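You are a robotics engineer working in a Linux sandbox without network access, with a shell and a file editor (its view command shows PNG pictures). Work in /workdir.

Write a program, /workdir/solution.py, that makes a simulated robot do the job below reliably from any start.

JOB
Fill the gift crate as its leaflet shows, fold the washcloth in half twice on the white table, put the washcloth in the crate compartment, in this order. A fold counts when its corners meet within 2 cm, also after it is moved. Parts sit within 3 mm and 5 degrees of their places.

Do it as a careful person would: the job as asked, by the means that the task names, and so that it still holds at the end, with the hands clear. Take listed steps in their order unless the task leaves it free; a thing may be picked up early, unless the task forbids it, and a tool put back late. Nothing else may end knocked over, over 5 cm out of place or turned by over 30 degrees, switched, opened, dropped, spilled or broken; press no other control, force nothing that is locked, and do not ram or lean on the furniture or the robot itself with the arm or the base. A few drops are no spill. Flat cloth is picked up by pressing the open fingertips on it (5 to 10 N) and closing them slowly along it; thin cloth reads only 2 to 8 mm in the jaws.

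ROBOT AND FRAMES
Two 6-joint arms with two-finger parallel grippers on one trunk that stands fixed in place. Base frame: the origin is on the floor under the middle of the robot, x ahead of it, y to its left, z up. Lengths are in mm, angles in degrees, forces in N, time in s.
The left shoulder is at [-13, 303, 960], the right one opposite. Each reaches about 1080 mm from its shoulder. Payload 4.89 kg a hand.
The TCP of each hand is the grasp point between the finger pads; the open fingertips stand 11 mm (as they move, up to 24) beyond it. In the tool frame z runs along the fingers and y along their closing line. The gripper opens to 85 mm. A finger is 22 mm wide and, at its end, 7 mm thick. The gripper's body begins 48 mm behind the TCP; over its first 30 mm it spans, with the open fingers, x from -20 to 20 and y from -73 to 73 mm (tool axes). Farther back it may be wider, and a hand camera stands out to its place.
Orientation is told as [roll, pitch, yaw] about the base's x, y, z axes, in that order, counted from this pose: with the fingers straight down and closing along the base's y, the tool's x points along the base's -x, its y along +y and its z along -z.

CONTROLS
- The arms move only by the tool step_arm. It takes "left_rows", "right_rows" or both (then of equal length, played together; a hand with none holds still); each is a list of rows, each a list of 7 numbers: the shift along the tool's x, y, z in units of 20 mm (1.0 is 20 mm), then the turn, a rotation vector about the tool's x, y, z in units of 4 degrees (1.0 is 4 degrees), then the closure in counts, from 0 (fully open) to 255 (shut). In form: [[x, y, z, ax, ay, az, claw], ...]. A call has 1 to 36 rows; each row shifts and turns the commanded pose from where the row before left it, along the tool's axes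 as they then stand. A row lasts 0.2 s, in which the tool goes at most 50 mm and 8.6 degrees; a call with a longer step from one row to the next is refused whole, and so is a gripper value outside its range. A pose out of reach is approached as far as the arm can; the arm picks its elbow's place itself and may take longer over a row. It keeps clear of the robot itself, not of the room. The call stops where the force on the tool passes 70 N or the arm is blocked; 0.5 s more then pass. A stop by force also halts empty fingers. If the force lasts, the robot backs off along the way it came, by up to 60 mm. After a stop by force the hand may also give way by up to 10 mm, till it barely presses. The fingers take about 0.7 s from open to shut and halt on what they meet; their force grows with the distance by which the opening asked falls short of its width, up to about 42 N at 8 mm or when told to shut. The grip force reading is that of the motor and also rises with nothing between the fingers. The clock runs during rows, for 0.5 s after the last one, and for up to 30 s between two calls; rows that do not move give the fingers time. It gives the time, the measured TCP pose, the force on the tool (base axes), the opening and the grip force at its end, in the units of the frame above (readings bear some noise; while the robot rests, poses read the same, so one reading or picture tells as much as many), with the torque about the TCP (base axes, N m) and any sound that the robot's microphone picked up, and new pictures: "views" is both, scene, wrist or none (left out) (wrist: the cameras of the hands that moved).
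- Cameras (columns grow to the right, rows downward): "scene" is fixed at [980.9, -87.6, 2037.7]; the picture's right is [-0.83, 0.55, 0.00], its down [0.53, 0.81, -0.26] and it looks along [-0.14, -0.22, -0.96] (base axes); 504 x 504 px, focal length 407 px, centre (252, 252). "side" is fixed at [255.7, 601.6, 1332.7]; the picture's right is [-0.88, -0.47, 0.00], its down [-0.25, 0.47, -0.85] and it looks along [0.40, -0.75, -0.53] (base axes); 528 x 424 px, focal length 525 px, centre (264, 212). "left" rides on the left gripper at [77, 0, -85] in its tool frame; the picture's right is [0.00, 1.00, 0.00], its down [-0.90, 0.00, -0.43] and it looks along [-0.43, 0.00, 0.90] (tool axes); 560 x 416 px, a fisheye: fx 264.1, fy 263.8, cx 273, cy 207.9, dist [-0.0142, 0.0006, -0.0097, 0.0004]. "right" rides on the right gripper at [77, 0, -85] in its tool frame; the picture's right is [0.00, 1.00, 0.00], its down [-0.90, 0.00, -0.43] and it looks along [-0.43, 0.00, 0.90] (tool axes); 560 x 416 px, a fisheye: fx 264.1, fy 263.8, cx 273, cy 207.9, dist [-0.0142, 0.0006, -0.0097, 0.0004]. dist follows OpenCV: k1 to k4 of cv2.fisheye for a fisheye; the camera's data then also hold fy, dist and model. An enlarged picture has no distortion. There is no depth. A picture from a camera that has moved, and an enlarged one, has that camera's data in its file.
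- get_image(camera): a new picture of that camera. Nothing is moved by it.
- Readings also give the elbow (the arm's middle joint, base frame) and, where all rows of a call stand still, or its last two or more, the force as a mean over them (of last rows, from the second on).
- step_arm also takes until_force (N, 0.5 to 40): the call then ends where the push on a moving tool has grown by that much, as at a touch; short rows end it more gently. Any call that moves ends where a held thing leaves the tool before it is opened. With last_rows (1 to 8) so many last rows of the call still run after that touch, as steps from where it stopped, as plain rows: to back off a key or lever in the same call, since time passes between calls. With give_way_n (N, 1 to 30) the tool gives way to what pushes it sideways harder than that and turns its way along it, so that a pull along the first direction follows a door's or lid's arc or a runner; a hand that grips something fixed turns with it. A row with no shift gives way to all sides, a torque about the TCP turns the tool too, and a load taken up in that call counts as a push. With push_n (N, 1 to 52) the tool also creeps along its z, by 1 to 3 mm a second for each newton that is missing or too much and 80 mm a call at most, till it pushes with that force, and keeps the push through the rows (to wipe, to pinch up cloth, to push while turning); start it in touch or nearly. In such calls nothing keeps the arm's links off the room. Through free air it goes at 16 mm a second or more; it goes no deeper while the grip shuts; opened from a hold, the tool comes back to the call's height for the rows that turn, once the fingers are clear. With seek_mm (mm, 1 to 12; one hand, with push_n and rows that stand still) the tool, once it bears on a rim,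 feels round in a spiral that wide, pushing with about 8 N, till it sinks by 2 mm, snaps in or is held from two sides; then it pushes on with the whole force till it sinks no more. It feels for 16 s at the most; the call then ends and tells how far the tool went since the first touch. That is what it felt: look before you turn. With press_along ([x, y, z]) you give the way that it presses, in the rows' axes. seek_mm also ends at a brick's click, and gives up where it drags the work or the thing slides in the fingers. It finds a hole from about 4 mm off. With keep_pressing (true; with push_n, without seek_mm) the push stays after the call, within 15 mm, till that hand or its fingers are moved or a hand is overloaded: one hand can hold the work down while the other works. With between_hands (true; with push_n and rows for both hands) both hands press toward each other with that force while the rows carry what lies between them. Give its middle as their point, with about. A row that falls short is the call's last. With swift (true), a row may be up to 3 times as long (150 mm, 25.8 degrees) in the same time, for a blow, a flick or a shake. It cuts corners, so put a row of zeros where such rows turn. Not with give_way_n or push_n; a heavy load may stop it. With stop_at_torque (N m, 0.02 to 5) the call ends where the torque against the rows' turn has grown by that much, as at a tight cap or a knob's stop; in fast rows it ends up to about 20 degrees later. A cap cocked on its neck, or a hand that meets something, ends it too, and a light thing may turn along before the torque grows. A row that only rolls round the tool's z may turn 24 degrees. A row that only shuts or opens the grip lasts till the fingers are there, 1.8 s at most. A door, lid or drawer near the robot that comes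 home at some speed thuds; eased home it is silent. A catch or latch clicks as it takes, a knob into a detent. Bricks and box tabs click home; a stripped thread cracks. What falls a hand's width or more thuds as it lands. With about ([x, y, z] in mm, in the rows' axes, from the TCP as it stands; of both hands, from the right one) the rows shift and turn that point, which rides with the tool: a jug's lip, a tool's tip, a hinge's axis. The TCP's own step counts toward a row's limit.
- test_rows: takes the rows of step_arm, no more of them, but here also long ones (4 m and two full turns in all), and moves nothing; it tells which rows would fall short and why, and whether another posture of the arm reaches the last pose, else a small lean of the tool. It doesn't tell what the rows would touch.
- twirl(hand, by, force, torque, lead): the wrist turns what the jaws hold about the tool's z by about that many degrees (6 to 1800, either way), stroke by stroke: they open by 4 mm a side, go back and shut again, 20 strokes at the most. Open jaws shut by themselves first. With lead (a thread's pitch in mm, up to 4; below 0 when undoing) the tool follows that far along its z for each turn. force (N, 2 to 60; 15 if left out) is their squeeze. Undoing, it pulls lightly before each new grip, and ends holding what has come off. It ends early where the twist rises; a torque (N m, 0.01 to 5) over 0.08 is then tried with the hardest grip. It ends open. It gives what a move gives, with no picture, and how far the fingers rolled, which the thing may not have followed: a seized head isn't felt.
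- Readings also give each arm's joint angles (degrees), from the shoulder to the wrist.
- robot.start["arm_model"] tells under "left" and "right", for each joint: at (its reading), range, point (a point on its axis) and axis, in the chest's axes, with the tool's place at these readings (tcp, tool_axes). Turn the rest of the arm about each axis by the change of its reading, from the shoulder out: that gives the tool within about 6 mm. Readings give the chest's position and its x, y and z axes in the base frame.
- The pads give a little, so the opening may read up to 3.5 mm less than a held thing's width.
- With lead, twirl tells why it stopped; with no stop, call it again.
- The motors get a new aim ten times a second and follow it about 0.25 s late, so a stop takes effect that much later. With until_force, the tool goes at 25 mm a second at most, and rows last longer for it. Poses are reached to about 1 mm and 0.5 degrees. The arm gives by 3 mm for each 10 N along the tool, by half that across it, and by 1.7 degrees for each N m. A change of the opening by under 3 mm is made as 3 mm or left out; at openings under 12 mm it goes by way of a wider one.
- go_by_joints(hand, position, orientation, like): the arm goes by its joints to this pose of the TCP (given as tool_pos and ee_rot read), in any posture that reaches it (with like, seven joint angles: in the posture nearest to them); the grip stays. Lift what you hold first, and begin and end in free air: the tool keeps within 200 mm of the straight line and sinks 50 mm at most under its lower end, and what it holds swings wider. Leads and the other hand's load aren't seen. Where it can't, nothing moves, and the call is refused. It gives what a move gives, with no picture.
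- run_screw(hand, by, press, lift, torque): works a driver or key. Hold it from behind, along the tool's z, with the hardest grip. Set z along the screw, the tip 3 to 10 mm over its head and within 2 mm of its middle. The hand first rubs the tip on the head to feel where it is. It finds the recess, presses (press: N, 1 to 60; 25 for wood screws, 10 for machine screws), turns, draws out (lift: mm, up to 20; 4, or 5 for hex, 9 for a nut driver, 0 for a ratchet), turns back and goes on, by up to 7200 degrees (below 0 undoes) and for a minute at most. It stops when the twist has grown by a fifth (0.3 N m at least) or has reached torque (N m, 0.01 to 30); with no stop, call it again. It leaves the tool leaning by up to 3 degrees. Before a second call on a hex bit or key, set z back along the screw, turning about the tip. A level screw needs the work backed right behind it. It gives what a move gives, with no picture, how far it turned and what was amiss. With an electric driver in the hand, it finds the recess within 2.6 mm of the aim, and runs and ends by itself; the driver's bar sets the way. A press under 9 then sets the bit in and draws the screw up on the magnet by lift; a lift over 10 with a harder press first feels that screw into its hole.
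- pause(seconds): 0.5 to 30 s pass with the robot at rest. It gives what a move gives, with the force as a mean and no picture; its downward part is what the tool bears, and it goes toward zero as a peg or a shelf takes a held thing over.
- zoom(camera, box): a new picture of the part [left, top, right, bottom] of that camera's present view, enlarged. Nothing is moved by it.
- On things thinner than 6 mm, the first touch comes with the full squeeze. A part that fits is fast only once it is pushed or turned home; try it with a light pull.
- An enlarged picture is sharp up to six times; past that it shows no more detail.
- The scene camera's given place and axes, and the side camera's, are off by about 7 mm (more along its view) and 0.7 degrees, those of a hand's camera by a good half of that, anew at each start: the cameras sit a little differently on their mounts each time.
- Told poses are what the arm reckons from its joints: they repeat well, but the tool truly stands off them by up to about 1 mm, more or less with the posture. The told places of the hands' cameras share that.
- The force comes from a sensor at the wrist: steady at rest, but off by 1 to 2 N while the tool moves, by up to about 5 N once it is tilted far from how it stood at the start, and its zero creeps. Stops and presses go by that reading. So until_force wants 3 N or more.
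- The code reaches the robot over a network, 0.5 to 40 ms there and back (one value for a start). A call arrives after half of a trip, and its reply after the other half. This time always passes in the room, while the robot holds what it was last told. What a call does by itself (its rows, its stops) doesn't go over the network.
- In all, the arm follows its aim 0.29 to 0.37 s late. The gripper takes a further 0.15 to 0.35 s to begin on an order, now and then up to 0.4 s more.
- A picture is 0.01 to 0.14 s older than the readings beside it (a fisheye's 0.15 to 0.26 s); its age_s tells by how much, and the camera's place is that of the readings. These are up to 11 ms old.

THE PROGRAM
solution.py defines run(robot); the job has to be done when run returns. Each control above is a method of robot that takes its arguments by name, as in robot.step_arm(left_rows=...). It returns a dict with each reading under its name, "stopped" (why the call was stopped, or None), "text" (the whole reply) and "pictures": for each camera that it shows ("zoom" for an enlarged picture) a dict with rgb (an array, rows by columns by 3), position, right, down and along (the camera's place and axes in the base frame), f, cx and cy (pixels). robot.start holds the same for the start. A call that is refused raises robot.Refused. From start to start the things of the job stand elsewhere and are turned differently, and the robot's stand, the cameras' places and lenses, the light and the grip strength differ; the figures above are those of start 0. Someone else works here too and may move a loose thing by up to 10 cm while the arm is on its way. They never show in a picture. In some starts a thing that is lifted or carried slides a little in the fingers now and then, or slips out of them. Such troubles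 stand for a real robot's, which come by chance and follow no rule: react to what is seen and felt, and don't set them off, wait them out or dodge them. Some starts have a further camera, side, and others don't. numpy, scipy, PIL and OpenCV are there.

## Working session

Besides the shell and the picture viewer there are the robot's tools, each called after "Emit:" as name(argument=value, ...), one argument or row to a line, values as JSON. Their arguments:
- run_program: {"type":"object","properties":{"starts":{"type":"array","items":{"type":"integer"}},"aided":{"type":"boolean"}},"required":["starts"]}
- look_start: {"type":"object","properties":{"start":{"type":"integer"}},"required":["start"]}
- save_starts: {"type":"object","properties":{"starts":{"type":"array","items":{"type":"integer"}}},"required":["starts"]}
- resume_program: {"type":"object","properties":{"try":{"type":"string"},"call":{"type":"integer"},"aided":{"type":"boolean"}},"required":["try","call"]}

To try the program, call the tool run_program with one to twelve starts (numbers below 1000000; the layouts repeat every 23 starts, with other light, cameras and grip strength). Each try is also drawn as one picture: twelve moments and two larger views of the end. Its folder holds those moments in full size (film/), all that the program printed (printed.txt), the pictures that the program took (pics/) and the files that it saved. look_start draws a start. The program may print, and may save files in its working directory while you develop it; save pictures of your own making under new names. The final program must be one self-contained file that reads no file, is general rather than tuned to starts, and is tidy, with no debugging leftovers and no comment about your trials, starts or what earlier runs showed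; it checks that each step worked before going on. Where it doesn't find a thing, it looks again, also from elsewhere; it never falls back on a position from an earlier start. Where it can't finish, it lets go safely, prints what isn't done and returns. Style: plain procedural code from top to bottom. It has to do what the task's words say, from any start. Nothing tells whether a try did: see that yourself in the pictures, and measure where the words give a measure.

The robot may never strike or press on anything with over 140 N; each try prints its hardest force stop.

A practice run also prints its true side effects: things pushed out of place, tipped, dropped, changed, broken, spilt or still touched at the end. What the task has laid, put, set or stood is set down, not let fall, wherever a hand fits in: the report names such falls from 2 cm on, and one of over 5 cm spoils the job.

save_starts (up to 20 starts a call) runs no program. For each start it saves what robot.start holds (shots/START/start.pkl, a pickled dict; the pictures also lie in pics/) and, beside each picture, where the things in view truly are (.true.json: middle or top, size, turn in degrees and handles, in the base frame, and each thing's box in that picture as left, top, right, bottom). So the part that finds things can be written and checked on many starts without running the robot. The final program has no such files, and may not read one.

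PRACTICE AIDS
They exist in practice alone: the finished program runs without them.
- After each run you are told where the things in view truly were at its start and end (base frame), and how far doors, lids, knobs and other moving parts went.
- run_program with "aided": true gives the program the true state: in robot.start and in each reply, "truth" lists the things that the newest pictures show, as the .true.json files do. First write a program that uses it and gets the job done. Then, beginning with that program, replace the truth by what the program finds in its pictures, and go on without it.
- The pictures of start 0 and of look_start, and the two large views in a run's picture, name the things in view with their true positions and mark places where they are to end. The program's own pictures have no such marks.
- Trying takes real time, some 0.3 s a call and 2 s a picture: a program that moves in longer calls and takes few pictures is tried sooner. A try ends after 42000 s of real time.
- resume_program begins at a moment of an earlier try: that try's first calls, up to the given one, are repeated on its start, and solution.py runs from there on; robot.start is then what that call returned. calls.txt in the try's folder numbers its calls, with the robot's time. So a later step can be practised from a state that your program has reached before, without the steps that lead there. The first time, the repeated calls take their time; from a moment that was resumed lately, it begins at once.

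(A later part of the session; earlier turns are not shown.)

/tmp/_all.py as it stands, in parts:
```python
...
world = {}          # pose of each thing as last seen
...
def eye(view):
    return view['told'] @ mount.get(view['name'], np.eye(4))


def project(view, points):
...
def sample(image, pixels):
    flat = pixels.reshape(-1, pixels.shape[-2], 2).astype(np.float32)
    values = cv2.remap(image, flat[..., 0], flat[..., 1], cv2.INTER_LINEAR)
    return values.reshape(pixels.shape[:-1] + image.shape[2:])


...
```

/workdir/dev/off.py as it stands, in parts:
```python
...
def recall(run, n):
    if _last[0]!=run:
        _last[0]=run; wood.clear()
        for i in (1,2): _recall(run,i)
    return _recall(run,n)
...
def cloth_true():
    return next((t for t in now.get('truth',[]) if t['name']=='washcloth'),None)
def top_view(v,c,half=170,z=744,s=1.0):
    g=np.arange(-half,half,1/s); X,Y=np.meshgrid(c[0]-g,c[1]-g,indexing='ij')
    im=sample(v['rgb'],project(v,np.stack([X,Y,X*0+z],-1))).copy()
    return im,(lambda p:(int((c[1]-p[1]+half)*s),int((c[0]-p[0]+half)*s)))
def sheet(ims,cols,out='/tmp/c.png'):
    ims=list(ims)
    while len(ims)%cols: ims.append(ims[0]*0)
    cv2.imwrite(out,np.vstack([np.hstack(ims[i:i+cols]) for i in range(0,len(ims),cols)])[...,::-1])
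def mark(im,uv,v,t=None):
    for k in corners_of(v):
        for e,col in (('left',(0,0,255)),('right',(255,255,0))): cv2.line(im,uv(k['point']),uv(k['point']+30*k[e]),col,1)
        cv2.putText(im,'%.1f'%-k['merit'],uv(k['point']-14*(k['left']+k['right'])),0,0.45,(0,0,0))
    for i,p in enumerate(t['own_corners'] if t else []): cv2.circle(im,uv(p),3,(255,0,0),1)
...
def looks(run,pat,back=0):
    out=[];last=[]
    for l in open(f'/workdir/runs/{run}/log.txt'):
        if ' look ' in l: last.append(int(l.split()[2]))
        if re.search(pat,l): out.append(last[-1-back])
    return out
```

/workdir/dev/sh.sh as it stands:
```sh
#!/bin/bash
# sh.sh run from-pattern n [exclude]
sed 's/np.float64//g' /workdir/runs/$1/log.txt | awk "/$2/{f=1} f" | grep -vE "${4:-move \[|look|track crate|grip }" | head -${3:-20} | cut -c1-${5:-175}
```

Emit:
run_program(
  starts=[0,1,2,3,4,5,6,7,8,9,10,11],
  aided=true,
)

```text
start 0: the program ran to its end; ended at 275 s after 169 calls; force stops 0; side effects: none; picture: runs/015_start0/film.png
truly, at the start (base frame, mm): bamboo soap dish middle [684.0, -185.0, 750.0], turned 104.0 degrees; honey soap middle [850.0, -731.0, 752.0], turned -32.0 degrees; bath salts jar middle [703.0, -341.0, 768.0], turned 4.0 degrees; pink bath tablet middle [732.0, -722.0, 752.0], turned -116.0 degrees; bath oil vial middle [708.0, -474.0, 772.0], turned 135.0 degrees; washcloth middle [859.0, -31.0, 758.0], its own corners [[918.0, 10.0, 743.0], [956.0, -85.0, 743.0], [727.0, -36.0, 743.0], [871.0, 104.0, 743.0]], 36% lying open; white table top [980.0, -272.0, 740.0], turned -90.0 degrees; crate compartment top [875.0, -388.0, 746.0], turned -90.0 degrees
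truly, at the end (base frame, mm): bamboo soap dish middle [836.0, -540.0, 762.0], turned 91.0 degrees; honey soap middle [850.0, -731.0, 752.0], turned -32.0 degrees; bath salts jar middle [921.0, -526.0, 780.0], turned 3.0 degrees; pink bath tablet middle [732.0, -722.0, 752.0], turned -116.0 degrees; bath oil vial middle [708.0, -474.0, 772.0], turned 135.0 degrees; washcloth middle [867.0, -375.0, 762.0], its own corners [[796.0, -436.0, 770.0], [802.0, -409.0, 749.0], [799.0, -423.0, 753.0], [808.0, -451.0, 756.0]], 27% lying open; white table top [980.0, -272.0, 740.0], turned -90.0 degrees; crate compartment top [875.0, -387.0, 746.0], turned -90.0 degrees; gift crate middle [875.0, -466.0, 757.0], turned -90.0 degrees; gift set leaflet middle [1169.0, -301.0, 873.0], turned -84.0 degrees; batch card middle [790.0, 390.0, 890.0], turned -87.0 degrees

start 1: the program ran to its end; ended at 264 s after 156 calls; force stops 0; side effects: none; picture: runs/015_start1/film.png
truly, at the start (base frame, mm): bamboo soap dish middle [736.0, -215.0, 750.0], turned -86.0 degrees; honey soap middle [703.0, -386.0, 752.0], turned -83.0 degrees; bath salts jar middle [862.0, -731.0, 768.0], turned 65.0 degrees; pink bath tablet middle [744.0, -728.0, 752.0], turned 180.0 degrees; bath oil vial middle [688.0, -492.0, 772.0], turned 118.0 degrees; washcloth middle [779.0, 17.0, 756.0], its own corners [[854.0, 31.0, 745.0], [850.0, -79.0, 743.0], [650.0, 73.0, 743.0], [846.0, 132.0, 744.0]], 39% lying open; white table top [980.0, -272.0, 740.0], turned -90.0 degrees; crate compartment top [875.0, -388.0, 746.0], turned -90.0 degrees; gift crate middle [875.0, -467.0, 757.0], turned -90.0 degrees
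truly, at the end (base frame, mm): bamboo soap dish middle [839.0, -543.0, 762.0], turned -90.0 degrees; honey soap middle [703.0, -386.0, 752.0], turned -83.0 degrees; bath salts jar middle [862.0, -731.0, 768.0], turned 65.0 degrees; pink bath tablet middle [744.0, -728.0, 752.0], turned 180.0 degrees; bath oil vial middle [688.0, -492.0, 772.0], turned 118.0 degrees; washcloth middle [880.0, -387.0, 764.0], its own corners [[806.0, -435.0, 768.0], [811.0, -408.0, 749.0], [805.0, -426.0, 752.0], [818.0, -449.0, 756.0]], 25% lying open; white table top [980.0, -272.0, 740.0], turned -90.0 degrees; crate compartment top [877.0, -390.0, 746.0], turned -90.0 degrees; gift crate middle [878.0, -469.0, 757.0], turned -90.0 degrees; gift set leaflet middle [1152.0, -361.0, 873.0], turned -84.0 degrees; batch card middle [790.0, 390.0, 890.0], turned -87.0 degrees

start 2: the program ran to its end; ended at 139 s after 87 calls; force stops 0; side effects: none; picture: runs/015_start2/film.png
truly, at the start (base frame, mm): bamboo soap dish middle [779.0, -6.0, 750.0], turned 65.0 degrees; honey soap middle [695.0, -178.0, 752.0], turned -125.0 degrees; bath salts jar middle [666.0, -364.0, 768.0], turned 46.0 degrees; pink bath tablet middle [660.0, -442.0, 752.0], turned -105.0 degrees; bath oil vial middle [741.0, -456.0, 772.0], turned 100.0 degrees; washcloth middle [834.0, 189.0, 758.0], its own corners [[918.0, 191.0, 750.0], [907.0, 99.0, 743.0], [715.0, 239.0, 743.0], [897.0, 303.0, 744.0]], 35% lying open; white table top [980.0, -72.0, 740.0], turned -90.0 degrees; crate compartment top [875.0, -188.0, 746.0], turned -90.0 degrees
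truly, at the end (base frame, mm): bamboo soap dish middle [834.0, -342.0, 762.0], turned -90.0 degrees; honey soap middle [695.0, -178.0, 752.0], turned -125.0 degrees; bath salts jar middle [666.0, -364.0, 768.0], turned 46.0 degrees; pink bath tablet middle [660.0, -442.0, 752.0], turned -105.0 degrees; bath oil vial middle [741.0, -456.0, 772.0], turned 100.0 degrees; washcloth middle [791.0, 191.0, 754.0], its own corners [[915.0, 178.0, 768.0], [844.0, 81.0, 743.0], [619.0, 220.0, 743.0], [870.0, 323.0, 744.0]], 55% lying open; white table top [980.0, -72.0, 740.0], turned -90.0 degrees; crate compartment top [875.0, -188.0, 746.0], turned -90.0 degrees; batch card middle [790.0, 590.0, 890.0], turned -87.0 degrees; gift crate middle [875.0, -268.0, 757.0], turned -90.0 degrees; gift set leaflet middle [1103.0, -200.0, 873.0], turned -93.0 degrees

start 3: the program ran to its end; ended at 266 s after 155 calls; force stops 0; side effects: none; picture: runs/015_start3/film.png
truly, at the start (base frame, mm): bamboo soap dish middle [696.0, -9.0, 750.0], turned -51.0 degrees; honey soap middle [706.0, -205.0, 752.0], turned 1.0 degrees; bath salts jar middle [701.0, -285.0, 768.0], turned -41.0 degrees; pink bath tablet middle [784.0, -518.0, 752.0], turned -50.0 degrees; bath oil vial middle [723.0, -437.0, 772.0], turned 60.0 degrees; washcloth middle [840.0, 161.0, 756.0], its own corners [[928.0, 139.0, 743.0], [894.0, 48.0, 743.0], [711.0, 232.0, 743.0], [927.0, 267.0, 743.0]], 43% lying open; white table top [980.0, -72.0, 740.0], turned -90.0 degrees; crate compartment top [875.0, -188.0, 746.0], turned -90.0 degrees; gift crate middle [875.0, -267.0, 757.0], turned -90.0 degrees
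truly, at the end (base frame, mm): bamboo soap dish middle [836.0, -334.0, 762.0], turned -89.0 degrees; honey soap middle [706.0, -205.0, 752.0], turned 1.0 degrees; bath salts jar middle [701.0, -285.0, 768.0], turned -41.0 degrees; pink bath tablet middle [784.0, -518.0, 752.0], turned -50.0 degrees; bath oil vial middle [723.0, -437.0, 772.0], turned 60.0 degrees; washcloth middle [874.0, -145.0, 764.0], its own corners [[798.0, -182.0, 749.0], [810.0, -208.0, 749.0], [819.0, -213.0, 755.0], [815.0, -202.0, 767.0]], 26% lying open; white table top [980.0, -72.0, 740.0], turned -90.0 degrees; crate compartment top [875.0, -181.0, 746.0], turned -90.0 degrees; gift crate middle [875.0, -261.0, 757.0], turned -90.0 degrees; gift set leaflet middle [1150.0, -96.0, 873.0], turned -104.0 degrees; batch card middle [790.0, 590.0, 890.0], turned -87.0 degrees

start 4: the program ran to its end; ended at 255 s after 150 calls; force stops 0; side effects: none; picture: runs/015_start4/film.png
truly, at the start (base frame, mm): bamboo soap dish middle [666.0, 27.0, 750.0], turned 88.0 degrees; honey soap middle [707.0, -218.0, 752.0], turned 119.0 degrees; bath salts jar middle [694.0, -532.0, 768.0], turned -173.0 degrees; pink bath tablet middle [710.0, -446.0, 752.0], turned -163.0 degrees; bath oil vial middle [657.0, -352.0, 772.0], turned -169.0 degrees; washcloth middle [802.0, 160.0, 758.0], its own corners [[859.0, 180.0, 743.0], [884.0, 75.0, 743.0], [663.0, 187.0, 744.0], [857.0, 279.0, 744.0]], 40% lying open; white table top [980.0, -72.0, 740.0], turned -90.0 degrees; crate compartment top [875.0, -188.0, 746.0], turned -90.0 degrees; gift crate middle [875.0, -267.0, 757.0], turned -90.0 degrees
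truly, at the end (base frame, mm): bamboo soap dish middle [834.0, -342.0, 762.0], turned -90.0 degrees; honey soap middle [707.0, -218.0, 752.0], turned 119.0 degrees; bath salts jar middle [694.0, -532.0, 768.0], turned -173.0 degrees; pink bath tablet middle [710.0, -446.0, 752.0], turned -163.0 degrees; bath oil vial middle [657.0, -352.0, 772.0], turned -169.0 degrees; washcloth middle [878.0, -159.0, 761.0], its own corners [[799.0, -227.0, 756.0], [816.0, -189.0, 749.0], [805.0, -195.0, 754.0], [828.0, -246.0, 750.0]], 28% lying open; white table top [980.0, -72.0, 740.0], turned -90.0 degrees; crate compartment top [875.0, -188.0, 746.0], turned -90.0 degrees; gift crate middle [875.0, -267.0, 757.0], turned -90.0 degrees; gift set leaflet middle [1161.0, -159.0, 873.0], turned -96.0 degrees; batch card middle [790.0, 590.0, 890.0], turned -87.0 degrees

start 5: the program ran to its end; ended at 249 s after 151 calls; force stops 0; side effects: none; picture: runs/015_start5/film.png
truly, at the start (base frame, mm): bamboo soap dish middle [764.0, -178.0, 750.0], turned -118.0 degrees; honey soap middle [771.0, -320.0, 752.0], turned -83.0 degrees; bath salts jar middle [773.0, -431.0, 768.0], turned 150.0 degrees; pink bath tablet middle [834.0, -576.0, 752.0], turned -141.0 degrees; bath oil vial middle [705.0, -284.0, 772.0], turned 5.0 degrees; washcloth middle [844.0, 84.0, 757.0], its own corners [[926.0, 101.0, 743.0], [926.0, -1.0, 743.0], [718.0, 132.0, 743.0], [895.0, 196.0, 744.0]], 36% lying open; white table top [1030.0, -122.0, 740.0], turned -90.0 degrees; crate compartment top [925.0, -238.0, 746.0], turned -90.0 degrees; gift crate middle [925.0, -317.0, 757.0], turned -90.0 degrees
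truly, at the end (base frame, mm): bamboo soap dish middle [884.0, -392.0, 762.0], turned 90.0 degrees; honey soap middle [771.0, -320.0, 752.0], turned -83.0 degrees; bath salts jar middle [773.0, -431.0, 768.0], turned 150.0 degrees; pink bath tablet middle [834.0, -576.0, 752.0], turned -141.0 degrees; bath oil vial middle [705.0, -284.0, 772.0], turned 5.0 degrees; washcloth middle [930.0, -211.0, 761.0], its own corners [[855.0, -248.0, 771.0], [865.0, -263.0, 749.0], [857.0, -268.0, 754.0], [872.0, -278.0, 765.0]], 26% lying open; white table top [1030.0, -122.0, 740.0], turned -90.0 degrees; crate compartment top [925.0, -238.0, 746.0], turned -90.0 degrees; gift crate middle [925.0, -317.0, 757.0], turned -90.0 degrees; gift set leaflet middle [1190.0, -287.0, 873.0], turned -86.0 degrees; batch card middle [840.0, 540.0, 890.0], turned -87.0 degrees

start 6: the program ran to its end; ended at 242 s after 150 calls; force stops 0; side effects: none; picture: runs/015_start6/film.png
truly, at the start (base frame, mm): bamboo soap dish middle [680.0, -5.0, 750.0], turned 1.0 degrees; honey soap middle [712.0, -303.0, 752.0], turned 154.0 degrees; bath salts jar middle [856.0, -491.0, 768.0], turned -9.0 degrees; pink bath tablet middle [734.0, -497.0, 752.0], turned 13.0 degrees; bath oil vial middle [656.0, -426.0, 772.0], turned 33.0 degrees; washcloth middle [884.0, 158.0, 760.0], its own corners [[962.0, 188.0, 743.0], [973.0, 87.0, 743.0], [755.0, 180.0, 743.0], [905.0, 290.0, 743.0]], 35% lying open; white table top [980.0, -72.0, 740.0], turned -90.0 degrees; crate compartment top [875.0, -188.0, 746.0], turned -90.0 degrees; gift crate middle [875.0, -267.0, 757.0], turned -90.0 degrees
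truly, at the end (base frame, mm): bamboo soap dish middle [835.0, -340.0, 762.0], turned 90.0 degrees; honey soap middle [712.0, -303.0, 752.0], turned 154.0 degrees; bath salts jar middle [856.0, -491.0, 768.0], turned -9.0 degrees; pink bath tablet middle [734.0, -497.0, 752.0], turned 13.0 degrees; bath oil vial middle [656.0, -426.0, 772.0], turned 33.0 degrees; washcloth middle [869.0, -186.0, 761.0], its own corners [[802.0, -245.0, 770.0], [811.0, -241.0, 750.0], [804.0, -248.0, 758.0], [807.0, -257.0, 763.0]], 26% lying open; white table top [980.0, -72.0, 740.0], turned -90.0 degrees; crate compartment top [875.0, -187.0, 746.0], turned -90.0 degrees; gift crate middle [875.0, -267.0, 757.0], turned -90.0 degrees; gift set leaflet middle [1091.0, -113.0, 873.0], turned -90.0 degrees; batch card middle [790.0, 590.0, 890.0], turned -87.0 degrees

start 7: the program ran to its end; ended at 119 s after 79 calls; force stops 0; side effects: none; picture: runs/015_start7/film.png
truly, at the start (base frame, mm): bamboo soap dish middle [710.0, -274.0, 750.0], turned -67.0 degrees; honey soap middle [707.0, -393.0, 752.0], turned 112.0 degrees; bath salts jar middle [705.0, -115.0, 768.0], turned 9.0 degrees; pink bath tablet middle [909.0, -632.0, 752.0], turned -88.0 degrees; bath oil vial middle [679.0, -479.0, 772.0], turned -107.0 degrees; washcloth middle [850.0, 43.0, 757.0], its own corners [[935.0, 75.0, 744.0], [955.0, -14.0, 743.0], [706.0, 34.0, 743.0], [869.0, 176.0, 744.0]], 42% lying open; white table top [980.0, -172.0, 740.0], turned -90.0 degrees; crate compartment top [875.0, -288.0, 746.0], turned -90.0 degrees; gift crate middle [875.0, -367.0, 757.0], turned -90.0 degrees
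truly, at the end (base frame, mm): bamboo soap dish middle [835.0, -441.0, 762.0], turned -90.0 degrees; honey soap middle [707.0, -393.0, 752.0], turned 112.0 degrees; bath salts jar middle [921.0, -427.0, 780.0], turned 7.0 degrees; pink bath tablet middle [909.0, -632.0, 752.0], turned -88.0 degrees; bath oil vial middle [679.0, -479.0, 772.0], turned -107.0 degrees; washcloth middle [850.0, 43.0, 757.0], its own corners [[935.0, 75.0, 744.0], [955.0, -14.0, 743.0], [706.0, 34.0, 743.0], [869.0, 176.0, 744.0]], 42% lying open; white table top [980.0, -172.0, 740.0], turned -90.0 degrees; crate compartment top [875.0, -288.0, 746.0], turned -90.0 degrees; batch card middle [790.0, 490.0, 890.0], turned -87.0 degrees

start 8: the program ran to its end; ended at 227 s after 139 calls; force stops 0; side effects: none; picture: runs/015_start8/film.png
truly, at the start (base frame, mm): bamboo soap dish middle [696.0, -109.0, 750.0], turned 131.0 degrees; honey soap middle [775.0, -635.0, 752.0], turned -77.0 degrees; bath salts jar middle [702.0, -294.0, 768.0], turned -76.0 degrees; pink bath tablet middle [715.0, -498.0, 752.0], turned -92.0 degrees; bath oil vial middle [730.0, -439.0, 772.0], turned -80.0 degrees; washcloth middle [835.0, 79.0, 757.0], its own corners [[912.0, 131.0, 746.0], [951.0, 40.0, 743.0], [694.0, 50.0, 743.0], [818.0, 208.0, 744.0]], 39% lying open; white table top [980.0, -172.0, 740.0], turned -90.0 degrees; crate compartment top [875.0, -288.0, 746.0], turned -90.0 degrees; gift crate middle [875.0, -367.0, 757.0], turned -90.0 degrees
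truly, at the end (base frame, mm): bamboo soap dish middle [836.0, -440.0, 762.0], turned 90.0 degrees; honey soap middle [775.0, -635.0, 752.0], turned -77.0 degrees; bath salts jar middle [702.0, -294.0, 768.0], turned -76.0 degrees; pink bath tablet middle [715.0, -498.0, 752.0], turned -92.0 degrees; bath oil vial middle [730.0, -439.0, 772.0], turned -80.0 degrees; washcloth middle [869.0, -256.0, 765.0], its own corners [[794.0, -311.0, 763.0], [808.0, -286.0, 749.0], [802.0, -315.0, 749.0], [804.0, -325.0, 754.0]], 24% lying open; white table top [980.0, -172.0, 740.0], turned -90.0 degrees; crate compartment top [875.0, -288.0, 746.0], turned -90.0 degrees; gift crate middle [875.0, -367.0, 757.0], turned -90.0 degrees; gift set leaflet middle [1148.0, -397.0, 873.0], turned -85.0 degrees; batch card middle [790.0, 490.0, 890.0], turned -87.0 degrees

start 9: the program ran to its end; ended at 240 s after 141 calls; force stops 0; side effects: none; picture: runs/015_start9/film.png
truly, at the start (base frame, mm): bamboo soap dish middle [702.0, 44.0, 750.0], turned -117.0 degrees; honey soap middle [708.0, -312.0, 752.0], turned -123.0 degrees; bath salts jar middle [814.0, -505.0, 768.0], turned -148.0 degrees; pink bath tablet middle [689.0, -520.0, 752.0], turned 158.0 degrees; bath oil vial middle [721.0, -440.0, 772.0], turned 78.0 degrees; washcloth middle [865.0, 165.0, 758.0], its own corners [[941.0, 203.0, 743.0], [966.0, 128.0, 751.0], [731.0, 161.0, 744.0], [889.0, 283.0, 744.0]], 35% lying open; white table top [980.0, -72.0, 740.0], turned -90.0 degrees; crate compartment top [875.0, -188.0, 746.0], turned -90.0 degrees; gift crate middle [875.0, -267.0, 757.0], turned -90.0 degrees
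truly, at the end (base frame, mm): bamboo soap dish middle [835.0, -340.0, 762.0], turned 90.0 degrees; honey soap middle [708.0, -312.0, 752.0], turned -123.0 degrees; bath salts jar middle [814.0, -505.0, 768.0], turned -148.0 degrees; pink bath tablet middle [689.0, -520.0, 752.0], turned 158.0 degrees; bath oil vial middle [721.0, -440.0, 772.0], turned 78.0 degrees; washcloth middle [868.0, -167.0, 764.0], its own corners [[797.0, -220.0, 769.0], [791.0, -189.0, 749.0], [793.0, -216.0, 753.0], [809.0, -232.0, 759.0]], 25% lying open; white table top [980.0, -72.0, 740.0], turned -90.0 degrees; crate compartment top [875.0, -188.0, 746.0], turned -90.0 degrees; gift crate middle [875.0, -267.0, 757.0], turned -90.0 degrees; gift set leaflet middle [1170.0, -187.0, 873.0], turned -83.0 degrees; batch card middle [790.0, 590.0, 890.0], turned -87.0 degrees

start 10: the program ran to its end; ended at 248 s after 149 calls; force stops 0; side effects: none; picture: runs/015_start10/film.png
truly, at the start (base frame, mm): bamboo soap dish middle [747.0, -120.0, 750.0], turned 70.0 degrees; honey soap middle [697.0, -323.0, 752.0], turned -118.0 degrees; bath salts jar middle [713.0, -663.0, 768.0], turned 114.0 degrees; pink bath tablet middle [681.0, -581.0, 752.0], turned -63.0 degrees; bath oil vial middle [711.0, -515.0, 772.0], turned -73.0 degrees; washcloth middle [888.0, 36.0, 758.0], its own corners [[974.0, 62.0, 747.0], [992.0, -8.0, 754.0], [752.0, 20.0, 744.0], [916.0, 152.0, 744.0]], 36% lying open; white table top [980.0, -172.0, 740.0], turned -90.0 degrees; crate compartment top [875.0, -288.0, 746.0], turned -90.0 degrees; batch card middle [790.0, 490.0, 890.0], turned -87.0 degrees
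truly, at the end (base frame, mm): bamboo soap dish middle [834.0, -441.0, 762.0], turned 91.0 degrees; honey soap middle [697.0, -323.0, 752.0], turned -118.0 degrees; bath salts jar middle [713.0, -663.0, 768.0], turned 114.0 degrees; pink bath tablet middle [681.0, -581.0, 752.0], turned -63.0 degrees; bath oil vial middle [711.0, -515.0, 772.0], turned -73.0 degrees; washcloth middle [868.0, -265.0, 761.0], its own corners [[796.0, -326.0, 769.0], [817.0, -323.0, 749.0], [799.0, -330.0, 749.0], [820.0, -343.0, 764.0]], 27% lying open; white table top [980.0, -172.0, 740.0], turned -90.0 degrees; crate compartment top [875.0, -288.0, 746.0], turned -90.0 degrees; gift crate middle [875.0, -367.0, 757.0], turned -90.0 degrees; gift set leaflet middle [1150.0, -219.0, 873.0], turned -76.0 degrees; batch card middle [790.0, 490.0, 890.0], turned -87.0 degrees

start 11: the program ran to its end; ended at 239 s after 148 calls; force stops 0; side effects: none; picture: runs/015_start11/film.png
truly, at the start (base frame, mm): bamboo soap dish middle [712.0, -161.0, 750.0], turned 60.0 degrees; honey soap middle [726.0, -348.0, 752.0], turned 85.0 degrees; bath salts jar middle [710.0, -457.0, 768.0], turned 15.0 degrees; pink bath tablet middle [644.0, -447.0, 752.0], turned 179.0 degrees; bath oil vial middle [720.0, -634.0, 772.0], turned 53.0 degrees; washcloth middle [864.0, 34.0, 757.0], its own corners [[938.0, 84.0, 743.0], [978.0, -5.0, 743.0], [736.0, 22.0, 743.0], [834.0, 168.0, 743.0]], 37% lying open; white table top [980.0, -172.0, 740.0], turned -90.0 degrees; crate compartment top [875.0, -288.0, 746.0], turned -90.0 degrees; gift crate middle [875.0, -367.0, 757.0], turned -90.0 degrees
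truly, at the end (base frame, mm): bamboo soap dish middle [834.0, -442.0, 762.0], turned -90.0 degrees; honey soap middle [726.0, -348.0, 752.0], turned 85.0 degrees; bath salts jar middle [710.0, -457.0, 768.0], turned 15.0 degrees; pink bath tablet middle [644.0, -447.0, 752.0], turned 179.0 degrees; bath oil vial middle [720.0, -634.0, 772.0], turned 53.0 degrees; washcloth middle [875.0, -276.0, 760.0], its own corners [[794.0, -327.0, 768.0], [821.0, -318.0, 750.0], [821.0, -328.0, 749.0], [831.0, -359.0, 749.0]], 29% lying open; white table top [980.0, -172.0, 740.0], turned -90.0 degrees; crate compartment top [875.0, -287.0, 746.0], turned -90.0 degrees; gift crate middle [875.0, -367.0, 757.0], turned -90.0 degrees; gift set leaflet middle [1163.0, -195.0, 873.0], turned -81.0 degrees; batch card middle [790.0, 490.0, 890.0], turned -87.0 degrees
```

```bash
cd /workdir/dev; for k in 0 1 3 4 5 6 8 9 10 11; do echo == $k $(head -1 ../runs/015_start$k/log.txt | grep -o "'shear.*" | tr -d "',:"); grep -E "CLOTH (FOLD|END|laid)|pinched.*yaw -?[0-9] " ../runs/015_start$k/log.txt | sed 's/CLOTH//; s/ open.*top/ top/; s/pinched.*yaw/   w/' | cut -d' ' -f2- | awk '/ w /{printf "%s",$0; next} /laid/{print " laid",$6,$7,$8,$9,$10,$11,$12,$13; next} {print}' ; done; for k in 2 7; do ./sh.sh 015_start$k "left calibrated" 16 'move \[|look|track crate|grip ' 150; done
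```

```text
== 0 shear 4 f2 62 fx 3 short 48 z1 12 lean1 0 sw 55 sroll -15 sdrift 1}
 FOLD1 [33, 228, 3] [[9, -6, 8], [2, 269, 7], [1, 277, 0]] max2d 283 3d 283 top 23.0
   w -0 9.2  FOLD2 [31, 230, 3] [[0, -6, 6], [7, -22, 14], [7, -9, 22]] max2d 23 3d 27 top 36.0
   w 2 11.9  laid -11, 5], [6, -30, 12], [2, -16, 23]]
 FOLD2 [28, 266, 3] [[-4, -11, 5], [6, -30, 12], [2, -16, 23]] max2d 31 3d 33 top 38.0
   w 0 12.2  laid -12, 5], [5, -37, 10], [-4, -17, 20]]
 FOLD2 [28, 288, 3] [[-2, -12, 5], [5, -36, 10], [-2, -19, 22]] max2d 36 3d 38 top 35.0
   w -6 9.9  laid -14, 4], [7, -42, 6], [-5, -26, 18]]
 END [182, 58, 9] [[-3, -14, 4], [6, -42, 7], [-6, -27, 21]] max2d 42 3d 43 top 48.0
== 1 shear 4 f2 62 fx 3 short 48 z1 22 lean1 -15 sw 55 sroll -15 sdrift 1}
 FOLD1 [34, 241, 4] [[-6, -1, 5], [7, 273, 4], [13, 276, -1]] max2d 278 3d 278 top 16.0
   w -3 10.1  FOLD2 [34, 245, 3] [[-7, -1, 5], [0, -13, 15], [4, 3, 22]] max2d 16 3d 23 top 32.0
   w 0 9.2  laid -15, 4], [0, -35, 11], [-4, -24, 22]]
 FOLD2 [42, 287, 3] [[-5, -15, 4], [1, -35, 11], [-3, -25, 22]] max2d 35 3d 37 top 50.0
   w -8 8.7  laid -22, 3], [6, -37, 11], [1, -29, 22]]
 FOLD2 [17, 303, 3] [[-5, -23, 3], [6, -37, 11], [2, -19, 21]] max2d 37 3d 39 top 30.0
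 laid -19, 3], [4, -42, 9], [-7, -27, 21]]
 END [192, 61, 9] [[-6, -18, 3], [7, -41, 7], [-5, -27, 19]] max2d 42 3d 42 top 51.0
== 3 shear 0 f2 62 fx 3 short 43 z1 22 lean1 0 sw 55 sroll -15 sdrift 0}
 FOLD1 [26, 251, 4] [[4, 1, 6], [43, 270, 7], [39, 275, -1]] max2d 278 3d 278 top 16.0
   w -8 6.9  FOLD2 [21, 258, 3] [[2, 0, 6], [6, -12, 12], [5, 2, 21]] max2d 14 3d 22 top 34.0
 laid -9, 4], [13, -23, 11], [8, -18, 17]]
 FOLD2 [24, 289, 3] [[6, -10, 4], [14, -26, 10], [7, -14, 19]] max2d 30 3d 31 top 36.0
   w -5 11.7  laid -35, 0], [37, -45, 5], [26, -26, 20]]
 FOLD2 [23, 303, 3] [[22, -34, 0], [38, -42, 5], [27, -23, 19]] max2d 57 3d 57 top 30.0
 laid -24, 0], [20, -29, 6], [15, -13, 17]]
 END [177, 84, 9] [[12, -26, 0], [21, -31, 6], [17, -20, 18]] max2d 37 3d 38 top 61.0
== 4 shear 4 f2 62 fx 3 short 48 z1 12 lean1 -15 sw 42 sroll -18 sdrift 1}
 FOLD1 [30, 237, 3] [[5, -7, 7], [23, 267, 8], [21, 276, 3]] max2d 283 3d 283 top 21.0
   w -5 8.6  FOLD2 [29, 236, 3] [[-1, -6, 6], [5, -18, 15], [5, -3, 22]] max2d 19 3d 24 top 32.0
   w -0 8.3  laid -11, 5], [0, -29, 13], [-13, -7, 20]]
 FOLD2 [41, 287, 3] [[-10, -11, 5], [0, -30, 13], [-12, -11, 21]] max2d 30 3d 33 top 36.0
   w -3 10.1  laid -10, 4], [11, -40, 2], [-2, -47, 13]]
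 FOLD2 [27, 299, 3] [[-5, -10, 4], [12, -39, 1], [-1, -44, 10]] max2d 44 3d 45 top 40.0
   w -4 8.3  laid -6, 5], [13, -57, 1], [-18, -36, 5]]
 END [197, 77, 9] [[-11, -6, 5], [12, -57, 1], [-17, -38, 7]] max2d 58 3d 58 top 56.0
== 5 shear 4 f2 62 fx 3 short 48 z1 22 lean1 -15 sw 42 sroll -18 sdrift 1}
 FOLD1 [32, 231, 3] [[1, -5, 6], [4, 266, 8], [7, 276, 3]] max2d 281 3d 281 top 17.0
   w -2 11.5  FOLD2 [32, 231, 3] [[-3, -6, 6], [-2, -8, 15], [1, 4, 22]] max2d 12 3d 22 top 32.0
   w -1 11.5  laid -9, 5], [1, -25, 15], [-3, 1, 24]]
 FOLD2 [28, 290, 3] [[0, -10, 5], [1, -25, 15], [-4, -1, 22]] max2d 25 3d 29 top 37.0
 laid -11, 4], [5, -22, 16], [-3, 9, 23]]
 FOLD2 [40, 299, 3] [[-1, -12, 5], [5, -23, 15], [-5, 7, 22]] max2d 32 3d 32 top 38.0
 laid -5, 5], [7, -15, 17], [-8, 19, 24]]
 END [194, 55, 9] [[-8, -5, 5], [7, -15, 16], [-10, 15, 22]] max2d 34 3d 35 top 56.0
== 6 shear 4 f2 62 fx 3 short 48 z1 12 lean1 0 sw 70 sroll -10 sdrift 1}
 FOLD1 [46, 220, 4] [[2, -1, 14], [-13, 266, 6], [-13, 274, -1]] max2d 275 3d 276 top 18.0
   w 2 8.5  FOLD2 [46, 217, 3] [[2, -2, 12], [-3, -9, 20], [-3, 4, 25]] max2d 13 3d 25 top 31.0
   w 3 14.8  laid -14, 4], [-9, -28, 9], [-14, -20, 17]]
 FOLD2 [44, 281, 3] [[-7, -14, 4], [-11, -28, 9], [-16, -21, 17]] max2d 30 3d 31 top 47.0
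   w -5 14.0  laid -9, 8], [-6, -16, 14], [-9, -5, 20]]
 FOLD2 [43, 242, 3] [[-7, -9, 8], [-5, -17, 15], [-12, -2, 20]] max2d 18 3d 23 top 35.0
   w -0 13.5  laid -7, 8], [-4, -17, 13], [-8, -5, 20]]
 END [190, 24, 10] [[-7, -7, 8], [-4, -16, 13], [-9, -4, 20]] max2d 16 3d 22 top 43.0
== 8 shear 4 f2 62 fx 3 short 48 z1 12 lean1 -15 sw 70 sroll -10 sdrift 0}
 FOLD1 [48, 227, 4] [[8, -4, 6], [-16, 269, 6], [-16, 277, -1]] max2d 282 3d 282 top 20.0
   w 3 9.2  FOLD2 [47, 223, 3] [[2, -5, 6], [0, -10, 16], [0, 3, 22]] max2d 13 3d 22 top 32.0
   w 6 15.6  laid 0, 5], [-9, -23, 11], [-17, -6, 20]]
 FOLD2 [44, 275, 3] [[-7, 1, 5], [-10, -24, 10], [-16, -8, 19]] max2d 26 3d 28 top 36.0
   w -1 16.4  laid -7, 6], [-9, -15, 11], [-16, -4, 18]]
 FOLD2 [47, 270, 3] [[-8, -7, 6], [-9, -16, 13], [-17, -2, 19]] max2d 18 3d 26 top 34.0
   w -4 12.3  laid -29, 0], [-2, -38, 4], [-5, -31, 13]]
 END [186, 81, 9] [[-6, -29, 0], [-4, -39, 5], [-14, -25, 14]] max2d 39 3d 40 top 61.0
== 9 shear 4 f2 62 fx 3 short 48 z1 22 lean1 0 sw 70 sroll -10 sdrift 0}
 FOLD1 [30, 227, 4] [[5, -6, 8], [-3, 268, 4], [4, 275, -1]] max2d 281 3d 281 top 21.0
   w 1 10.8  FOLD2 [29, 229, 3] [[0, -5, 6], [11, -19, 14], [13, -3, 22]] max2d 22 3d 26 top 36.0
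   w 3 18.9  laid -19, 0], [4, -41, 1], [2, -36, 12]]
 FOLD2 [32, 316, 3] [[-5, -19, 1], [3, -45, 1], [2, -38, 10]] max2d 45 3d 45 top 40.0
   w -6 11.1  laid -15, 5], [20, -30, 7], [9, -39, 16]]
 FOLD2 [28, 290, 3] [[-2, -14, 5], [19, -30, 10], [12, -26, 20]] max2d 36 3d 37 top 35.0
   w -4 15.9  laid -27, 4], [21, -41, 10], [7, -23, 19]]
 END [170, 77, 9] [[2, -27, 4], [18, -43, 10], [6, -31, 20]] max2d 47 3d 48 top 54.0
== 10 shear 4 f2 62 fx 3 short 48 z1 12 lean1 -15 sw 55 sroll 0 sdrift 1}
 FOLD1 [33, 235, 3] [[7, -6, 7], [13, 269, 8], [13, 277, 2]] max2d 283 3d 283 top 20.0
   w -3 10.4  FOLD2 [31, 238, 3] [[0, -7, 6], [1, -17, 16], [3, -4, 23]] max2d 17 3d 24 top 32.0
   w 0 9.7  laid -9, 5], [3, -23, 14], [-13, -11, 23]]
 FOLD2 [43, 278, 3] [[-9, -9, 5], [4, -23, 15], [-9, -8, 22]] max2d 23 3d 28 top 35.0
   w -1 11.2  laid 3, 3], [-5, -20, 12], [-25, -6, 23]]
 FOLD2 [42, 271, 3] [[-18, 3, 2], [-3, -20, 14], [-22, 1, 22]] max2d 28 3d 31 top 37.0
   w -9 12.0  laid -6, 1], [3, -20, 15], [-26, -4, 24]]
 END [197, 43, 9] [[-18, -7, 0], [3, -20, 15], [-21, -3, 20]] max2d 29 3d 30 top 43.0
== 11 shear 0 f2 62 fx 3 short 43 z1 22 lean1 -15 sw 55 sroll 0 sdrift 1}
 FOLD1 [29, 227, 5] [[5, -5, 13], [-1, 265, 3], [5, 275, -2]] max2d 280 3d 280 top 25.0
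   w 0 10.5  FOLD2 [29, 227, 4] [[6, -7, 12], [6, -10, 32], [9, 9, 46]] max2d 19 3d 48 top 50.0
   w 4 13.5  laid -14, 0], [7, -49, 13], [-9, -23, 24]]
 FOLD2 [44, 276, 3] [[-2, -15, 0], [7, -49, 13], [-10, -25, 22]] max2d 49 3d 51 top 54.0
   w -6 11.1  laid 4, -7], [-7, -33, -1], [-27, 0, 20]]
 FOLD2 [34, 271, 8] [[-5, -4, -5], [-7, -37, 5], [-28, -2, 17]] max2d 41 3d 43 top 39.0
 laid -11, -1], [10, -41, 4], [-26, -7, 18]]
 END [201, 48, 10] [[0, -10, -1], [10, -41, -1], [-27, -9, 18]] max2d 49 3d 52 top 42.0
62.6 left calibrated 0.8379629629629629 [-2.2  0.7  0.1]
71.4 CLOTH seen [298, 458, 10] [[-11, -92, -7], [-203, 48, -7], [-21, 112, -6]] max2d 238 3d 238 open 0.35 top 56.0
75.5 corner right c2 [-2.  -2.2  1. ] merit -2.4 moved 2
83.2 pinched right [736.6 237.4   6.9] tilt 15.0 yaw 49 4.4 
89.5 CLOTH pulled [295, 445, 28] [[-71, -97, -25], [-269, 21, -10], [-47, 145, -24]] max2d 270 3d 270 open 0.52 top 58.0
100.8 CLOTH seen [295, 445, 28] [[-71, -97, -25], [-296, 42, -25], [-45, 145, -24]] max2d 299 3d 300 open 0.55 top 58.0
104.6 corner right c1 [ -4.1 -17.5   1. ] merit -2.1 moved 12
112.5 pinched right [770.9  85.2 106.6] tilt -30.0 yaw 145 0.0 
121.6 CLOTH seen [295, 445, 28] [[-71, -97, -25], [-296, 42, -25], [-45, 145, -24]] max2d 299 3d 300 open 0.55 top 58.0
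125.5 corner right c1 [ -3.7 -18.1   1. ] merit -2.2 moved 11
132.8 pinched right [769.9  86.3 102.7] tilt -35.0 yaw 144 0.0 
86.8 left calibrated 0.7405541561712846 [-0.1 -1.6 -1.5]
95.8 CLOTH seen [155, 441, 4] [[20, -89, -1], [-229, -41, -1], [-66, 101, 0]] max2d 254 3d 254 open 0.42 top 61.0
104.7 CLOTH seen [155, 441, 4] [[20, -89, -1], [-229, -41, -1], [-66, 101, 0]] max2d 254 3d 254 open 0.42 top 61.0
112.7 CLOTH seen [155, 441, 4] [[20, -89, -1], [-229, -41, -1], [-66, 101, 0]] max2d 254 3d 254 open 0.42 top 61.0
```

```bash
cd /workdir/dev; cat > /tmp/t4.py <<'E'
exec(open('/workdir/dev/off.py').read())
ims=[]
v=recall('015_start7',2); ims.append(cv2.resize(v['rgb'],(456,340)))
v=recall('015_start2',looks('015_start2','pulled')[0]); t=cloth_true(); im,uv=top_view(v,t['centre']); mark(im,uv,v,t); ims.append(np.pad(im,((0,0),(0,116),(0,0))))
for k in (0,4,5,9):
    run=f'015_start{k}'; v=recall(run,looks(run,'held2')[0]); ims.append(cv2.resize(v['rgb'],(456,340)))
sheet(ims,3)
for k in (0,1,5,9):
    run=f'015_start{k}'; v=recall(run,looks(run,'FOLD1')[0]); x=np.arange(-262.,-238,2)+world['crate'][0,3]; print(sample(v['tones'],project(v,np.stack([x,0*x+world['crate'][1,3]+365,0*x+740],-1)))[:,0], eye(v)[0,3]-world['crate'][0,3])
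for k in (0,1,3,4,5,6,8,9,10,11):
    L=open(f'/workdir/runs/015_start{k}/log.txt').read().split('\n')
    i=[j for j,l in enumerate(L) if 'FOLD2' in l][0]; print(k,[l for l in L if 'held2' in l][0][12:75],'|',L[i][25:75],L[i+1][6:32],'|',[l for l in L if 'hanging' in l][0][33:80])
E
python3 /tmp/t4.py; ./sh.sh 015_start2 "pulled" 3 xxx 200;  ./sh.sh 015_start2 "104.6 corner" 4 xxx 260
```

```text
[0.71 0.71 0.7  0.74 0.95 1.05 1.06 1.06 1.06 1.06 1.06 1.06] -215.60617046517814
[0.66 0.65 0.77 1.02 1.06 1.06 1.06 1.06 1.06 1.06 1.07 1.07] -221.6650412131737
[0.66 0.66 0.65 0.64 0.81 0.98 0.98 0.98 0.98 0.98 0.98 0.98] -233.34543125456207
[0.78 0.78 0.77 0.77 0.91 1.08 1.06 1.06 1.05 1.06 1.06 1.05] -214.47970324929702
0 held2 [31, 230, 3] [[2, -7, 6], [12, 47, 49], [14, 55, 31]] max | 0, 3] [[0, -6, 6], [7, -22, 14], [7, -9, 22]] max2 oblong [148.4 152.5] 0.91  |  [[-6, -23, 5], [2, -47, -1], [-2, -52, 20]] ma
1 held2 [34, 245, 4] [[-6, -1, 5], [15, 57, 52], [16, 64, 32]] ma | 5, 3] [[-7, -1, 5], [0, -13, 15], [4, 3, 22]] max2 oblong [150.9 152. ] 0.88  |  [[-1, -10, 1], [0, -39, 4], [-5, -45, 32]] max
3 held2 [21, 258, 3] [[3, 0, 6], [14, 12, 51], [29, 63, 23]] max2 | 8, 3] [[2, 0, 6], [6, -12, 12], [5, 2, 21]] max2d  oblong [151.3 151.6] 0.89  |  [[5, -5, 4], [15, -22, 3], [9, -33, 29]] max2d
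4 held2 [29, 236, 3] [[2, -7, 7], [17, 52, 46], [14, 53, 31]] max | 6, 3] [[-1, -6, 6], [5, -18, 15], [5, -3, 22]] max oblong [148.9 154. ] 0.90  |  [[-9, -11, 4], [-2, -36, -2], [-15, -42, 31]] 
5 held2 [32, 231, 3] [[-1, -6, 6], [3, 45, 52], [15, 66, 34]] max | 1, 3] [[-3, -6, 6], [-2, -8, 15], [1, 4, 22]] max2 oblong [143.1 149.6] 0.92  |  [[2, -7, -2], [3, -35, 0], [-9, -38, 32]] max2
6 held2 [46, 217, 4] [[2, -1, 15], [1, 61, 46], [4, 68, 28]] max2 | 7, 3] [[2, -2, 12], [-3, -9, 20], [-3, 4, 25]] max oblong [143.6 151. ] 0.92  |  [[-6, -23, 11], [-8, -37, 14], [-11, -46, 37]]
8 held2 [47, 223, 4] [[5, -5, 6], [7, 62, 48], [7, 68, 29]] max2d | 3, 3] [[2, -5, 6], [0, -10, 16], [0, 3, 22]] max2d oblong [144.8 150.4] 0.91  |  [[-6, -6, 10], [-7, -32, 18], [-12, -34, 42]] 
9 held2 [29, 229, 3] [[2, -6, 8], [21, 51, 55], [22, 59, 34]] max | 9, 3] [[0, -5, 6], [11, -19, 14], [13, -3, 22]] ma oblong [151.9 151.6] 0.88  |  [[-11, -13, 8], [-1, -25, 5], [-3, -44, 34]] m
10 held2 [31, 238, 3] [[1, -7, 7], [13, 46, 51], [13, 53, 31]] max | 8, 3] [[0, -7, 6], [1, -17, 16], [3, -4, 23]] max2 oblong [145. 153.] 0.92 0. |  [[-7, -8, 9], [0, -35, 6], [-16, -36, 45]] max
11 held2 [29, 227, 5] [[6, -4, 18], [17, 48, 54], [19, 61, 30]] ma | 7, 4] [[6, -7, 12], [6, -10, 32], [9, 9, 46]] max2 oblong [146.5 156.7] 0.88  |  [[-3, -15, 5], [2, -33, 8], [-8, -38, 41]] max
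89.5 CLOTH pulled [295, 445, 28] [[-71, -97, -25], [-269, 21, -10], [-47, 145, -24]] max2d 270 3d 270 open 0.52 top 58.0
93.5 grip 50 [(50.4, 0.1, [-0.1, -0.7, 1.2]), (50.0, 0.1, [0.8, 1.0, 0.0])] 
94.8 move [('l', [877.2, 276.3, 906.7, -59.9, 0.3, -0.2], [0.0, 0.1, -0.5, 0.0, 0.0, 0.0], [-0.9, 0.6, -0.1], [-0.1, -0.14, 0.0], 50.4), ('r', [649.6, 201.7, 809.5, 48.8, 0.2, 24.8], [0.2, 0.0, 0.4, 0
104.6 corner right c1 [ -4.1 -17.5   1. ] merit -2.1 moved 12
107.3 move [('r', [828.8, 92.1, 799.9, 144.8, -0.0, -30.0], [-57.6, -2.9, 117.8, -81.1, -0.2, 23.2], [0.1, 0.6, -0.7], [-0.09, 0.02, 0.0], 44.1)]  ASTRAY !!right hand out of reach, approached as far as the arm can: row 1 (row 1: joint 3 at its end (1 is at the
108.1 move [('r', [828.8, 92.1, 772.9, 144.8, 0.0, -30.0], [-56.5, -3.2, 138.8, -78.0, -0.5, 22.8], [-0.2, 0.9, 0.0], [-0.13, -0.04, -0.01], 44.1)]  ASTRAY !!right hand out of reach, approached as far as the arm can: row 1 (row 1: joint 3 at its end (1 is at t
112.5 pinched right [770.9  85.2 106.6] tilt -30.0 yaw 145 0.0 
```

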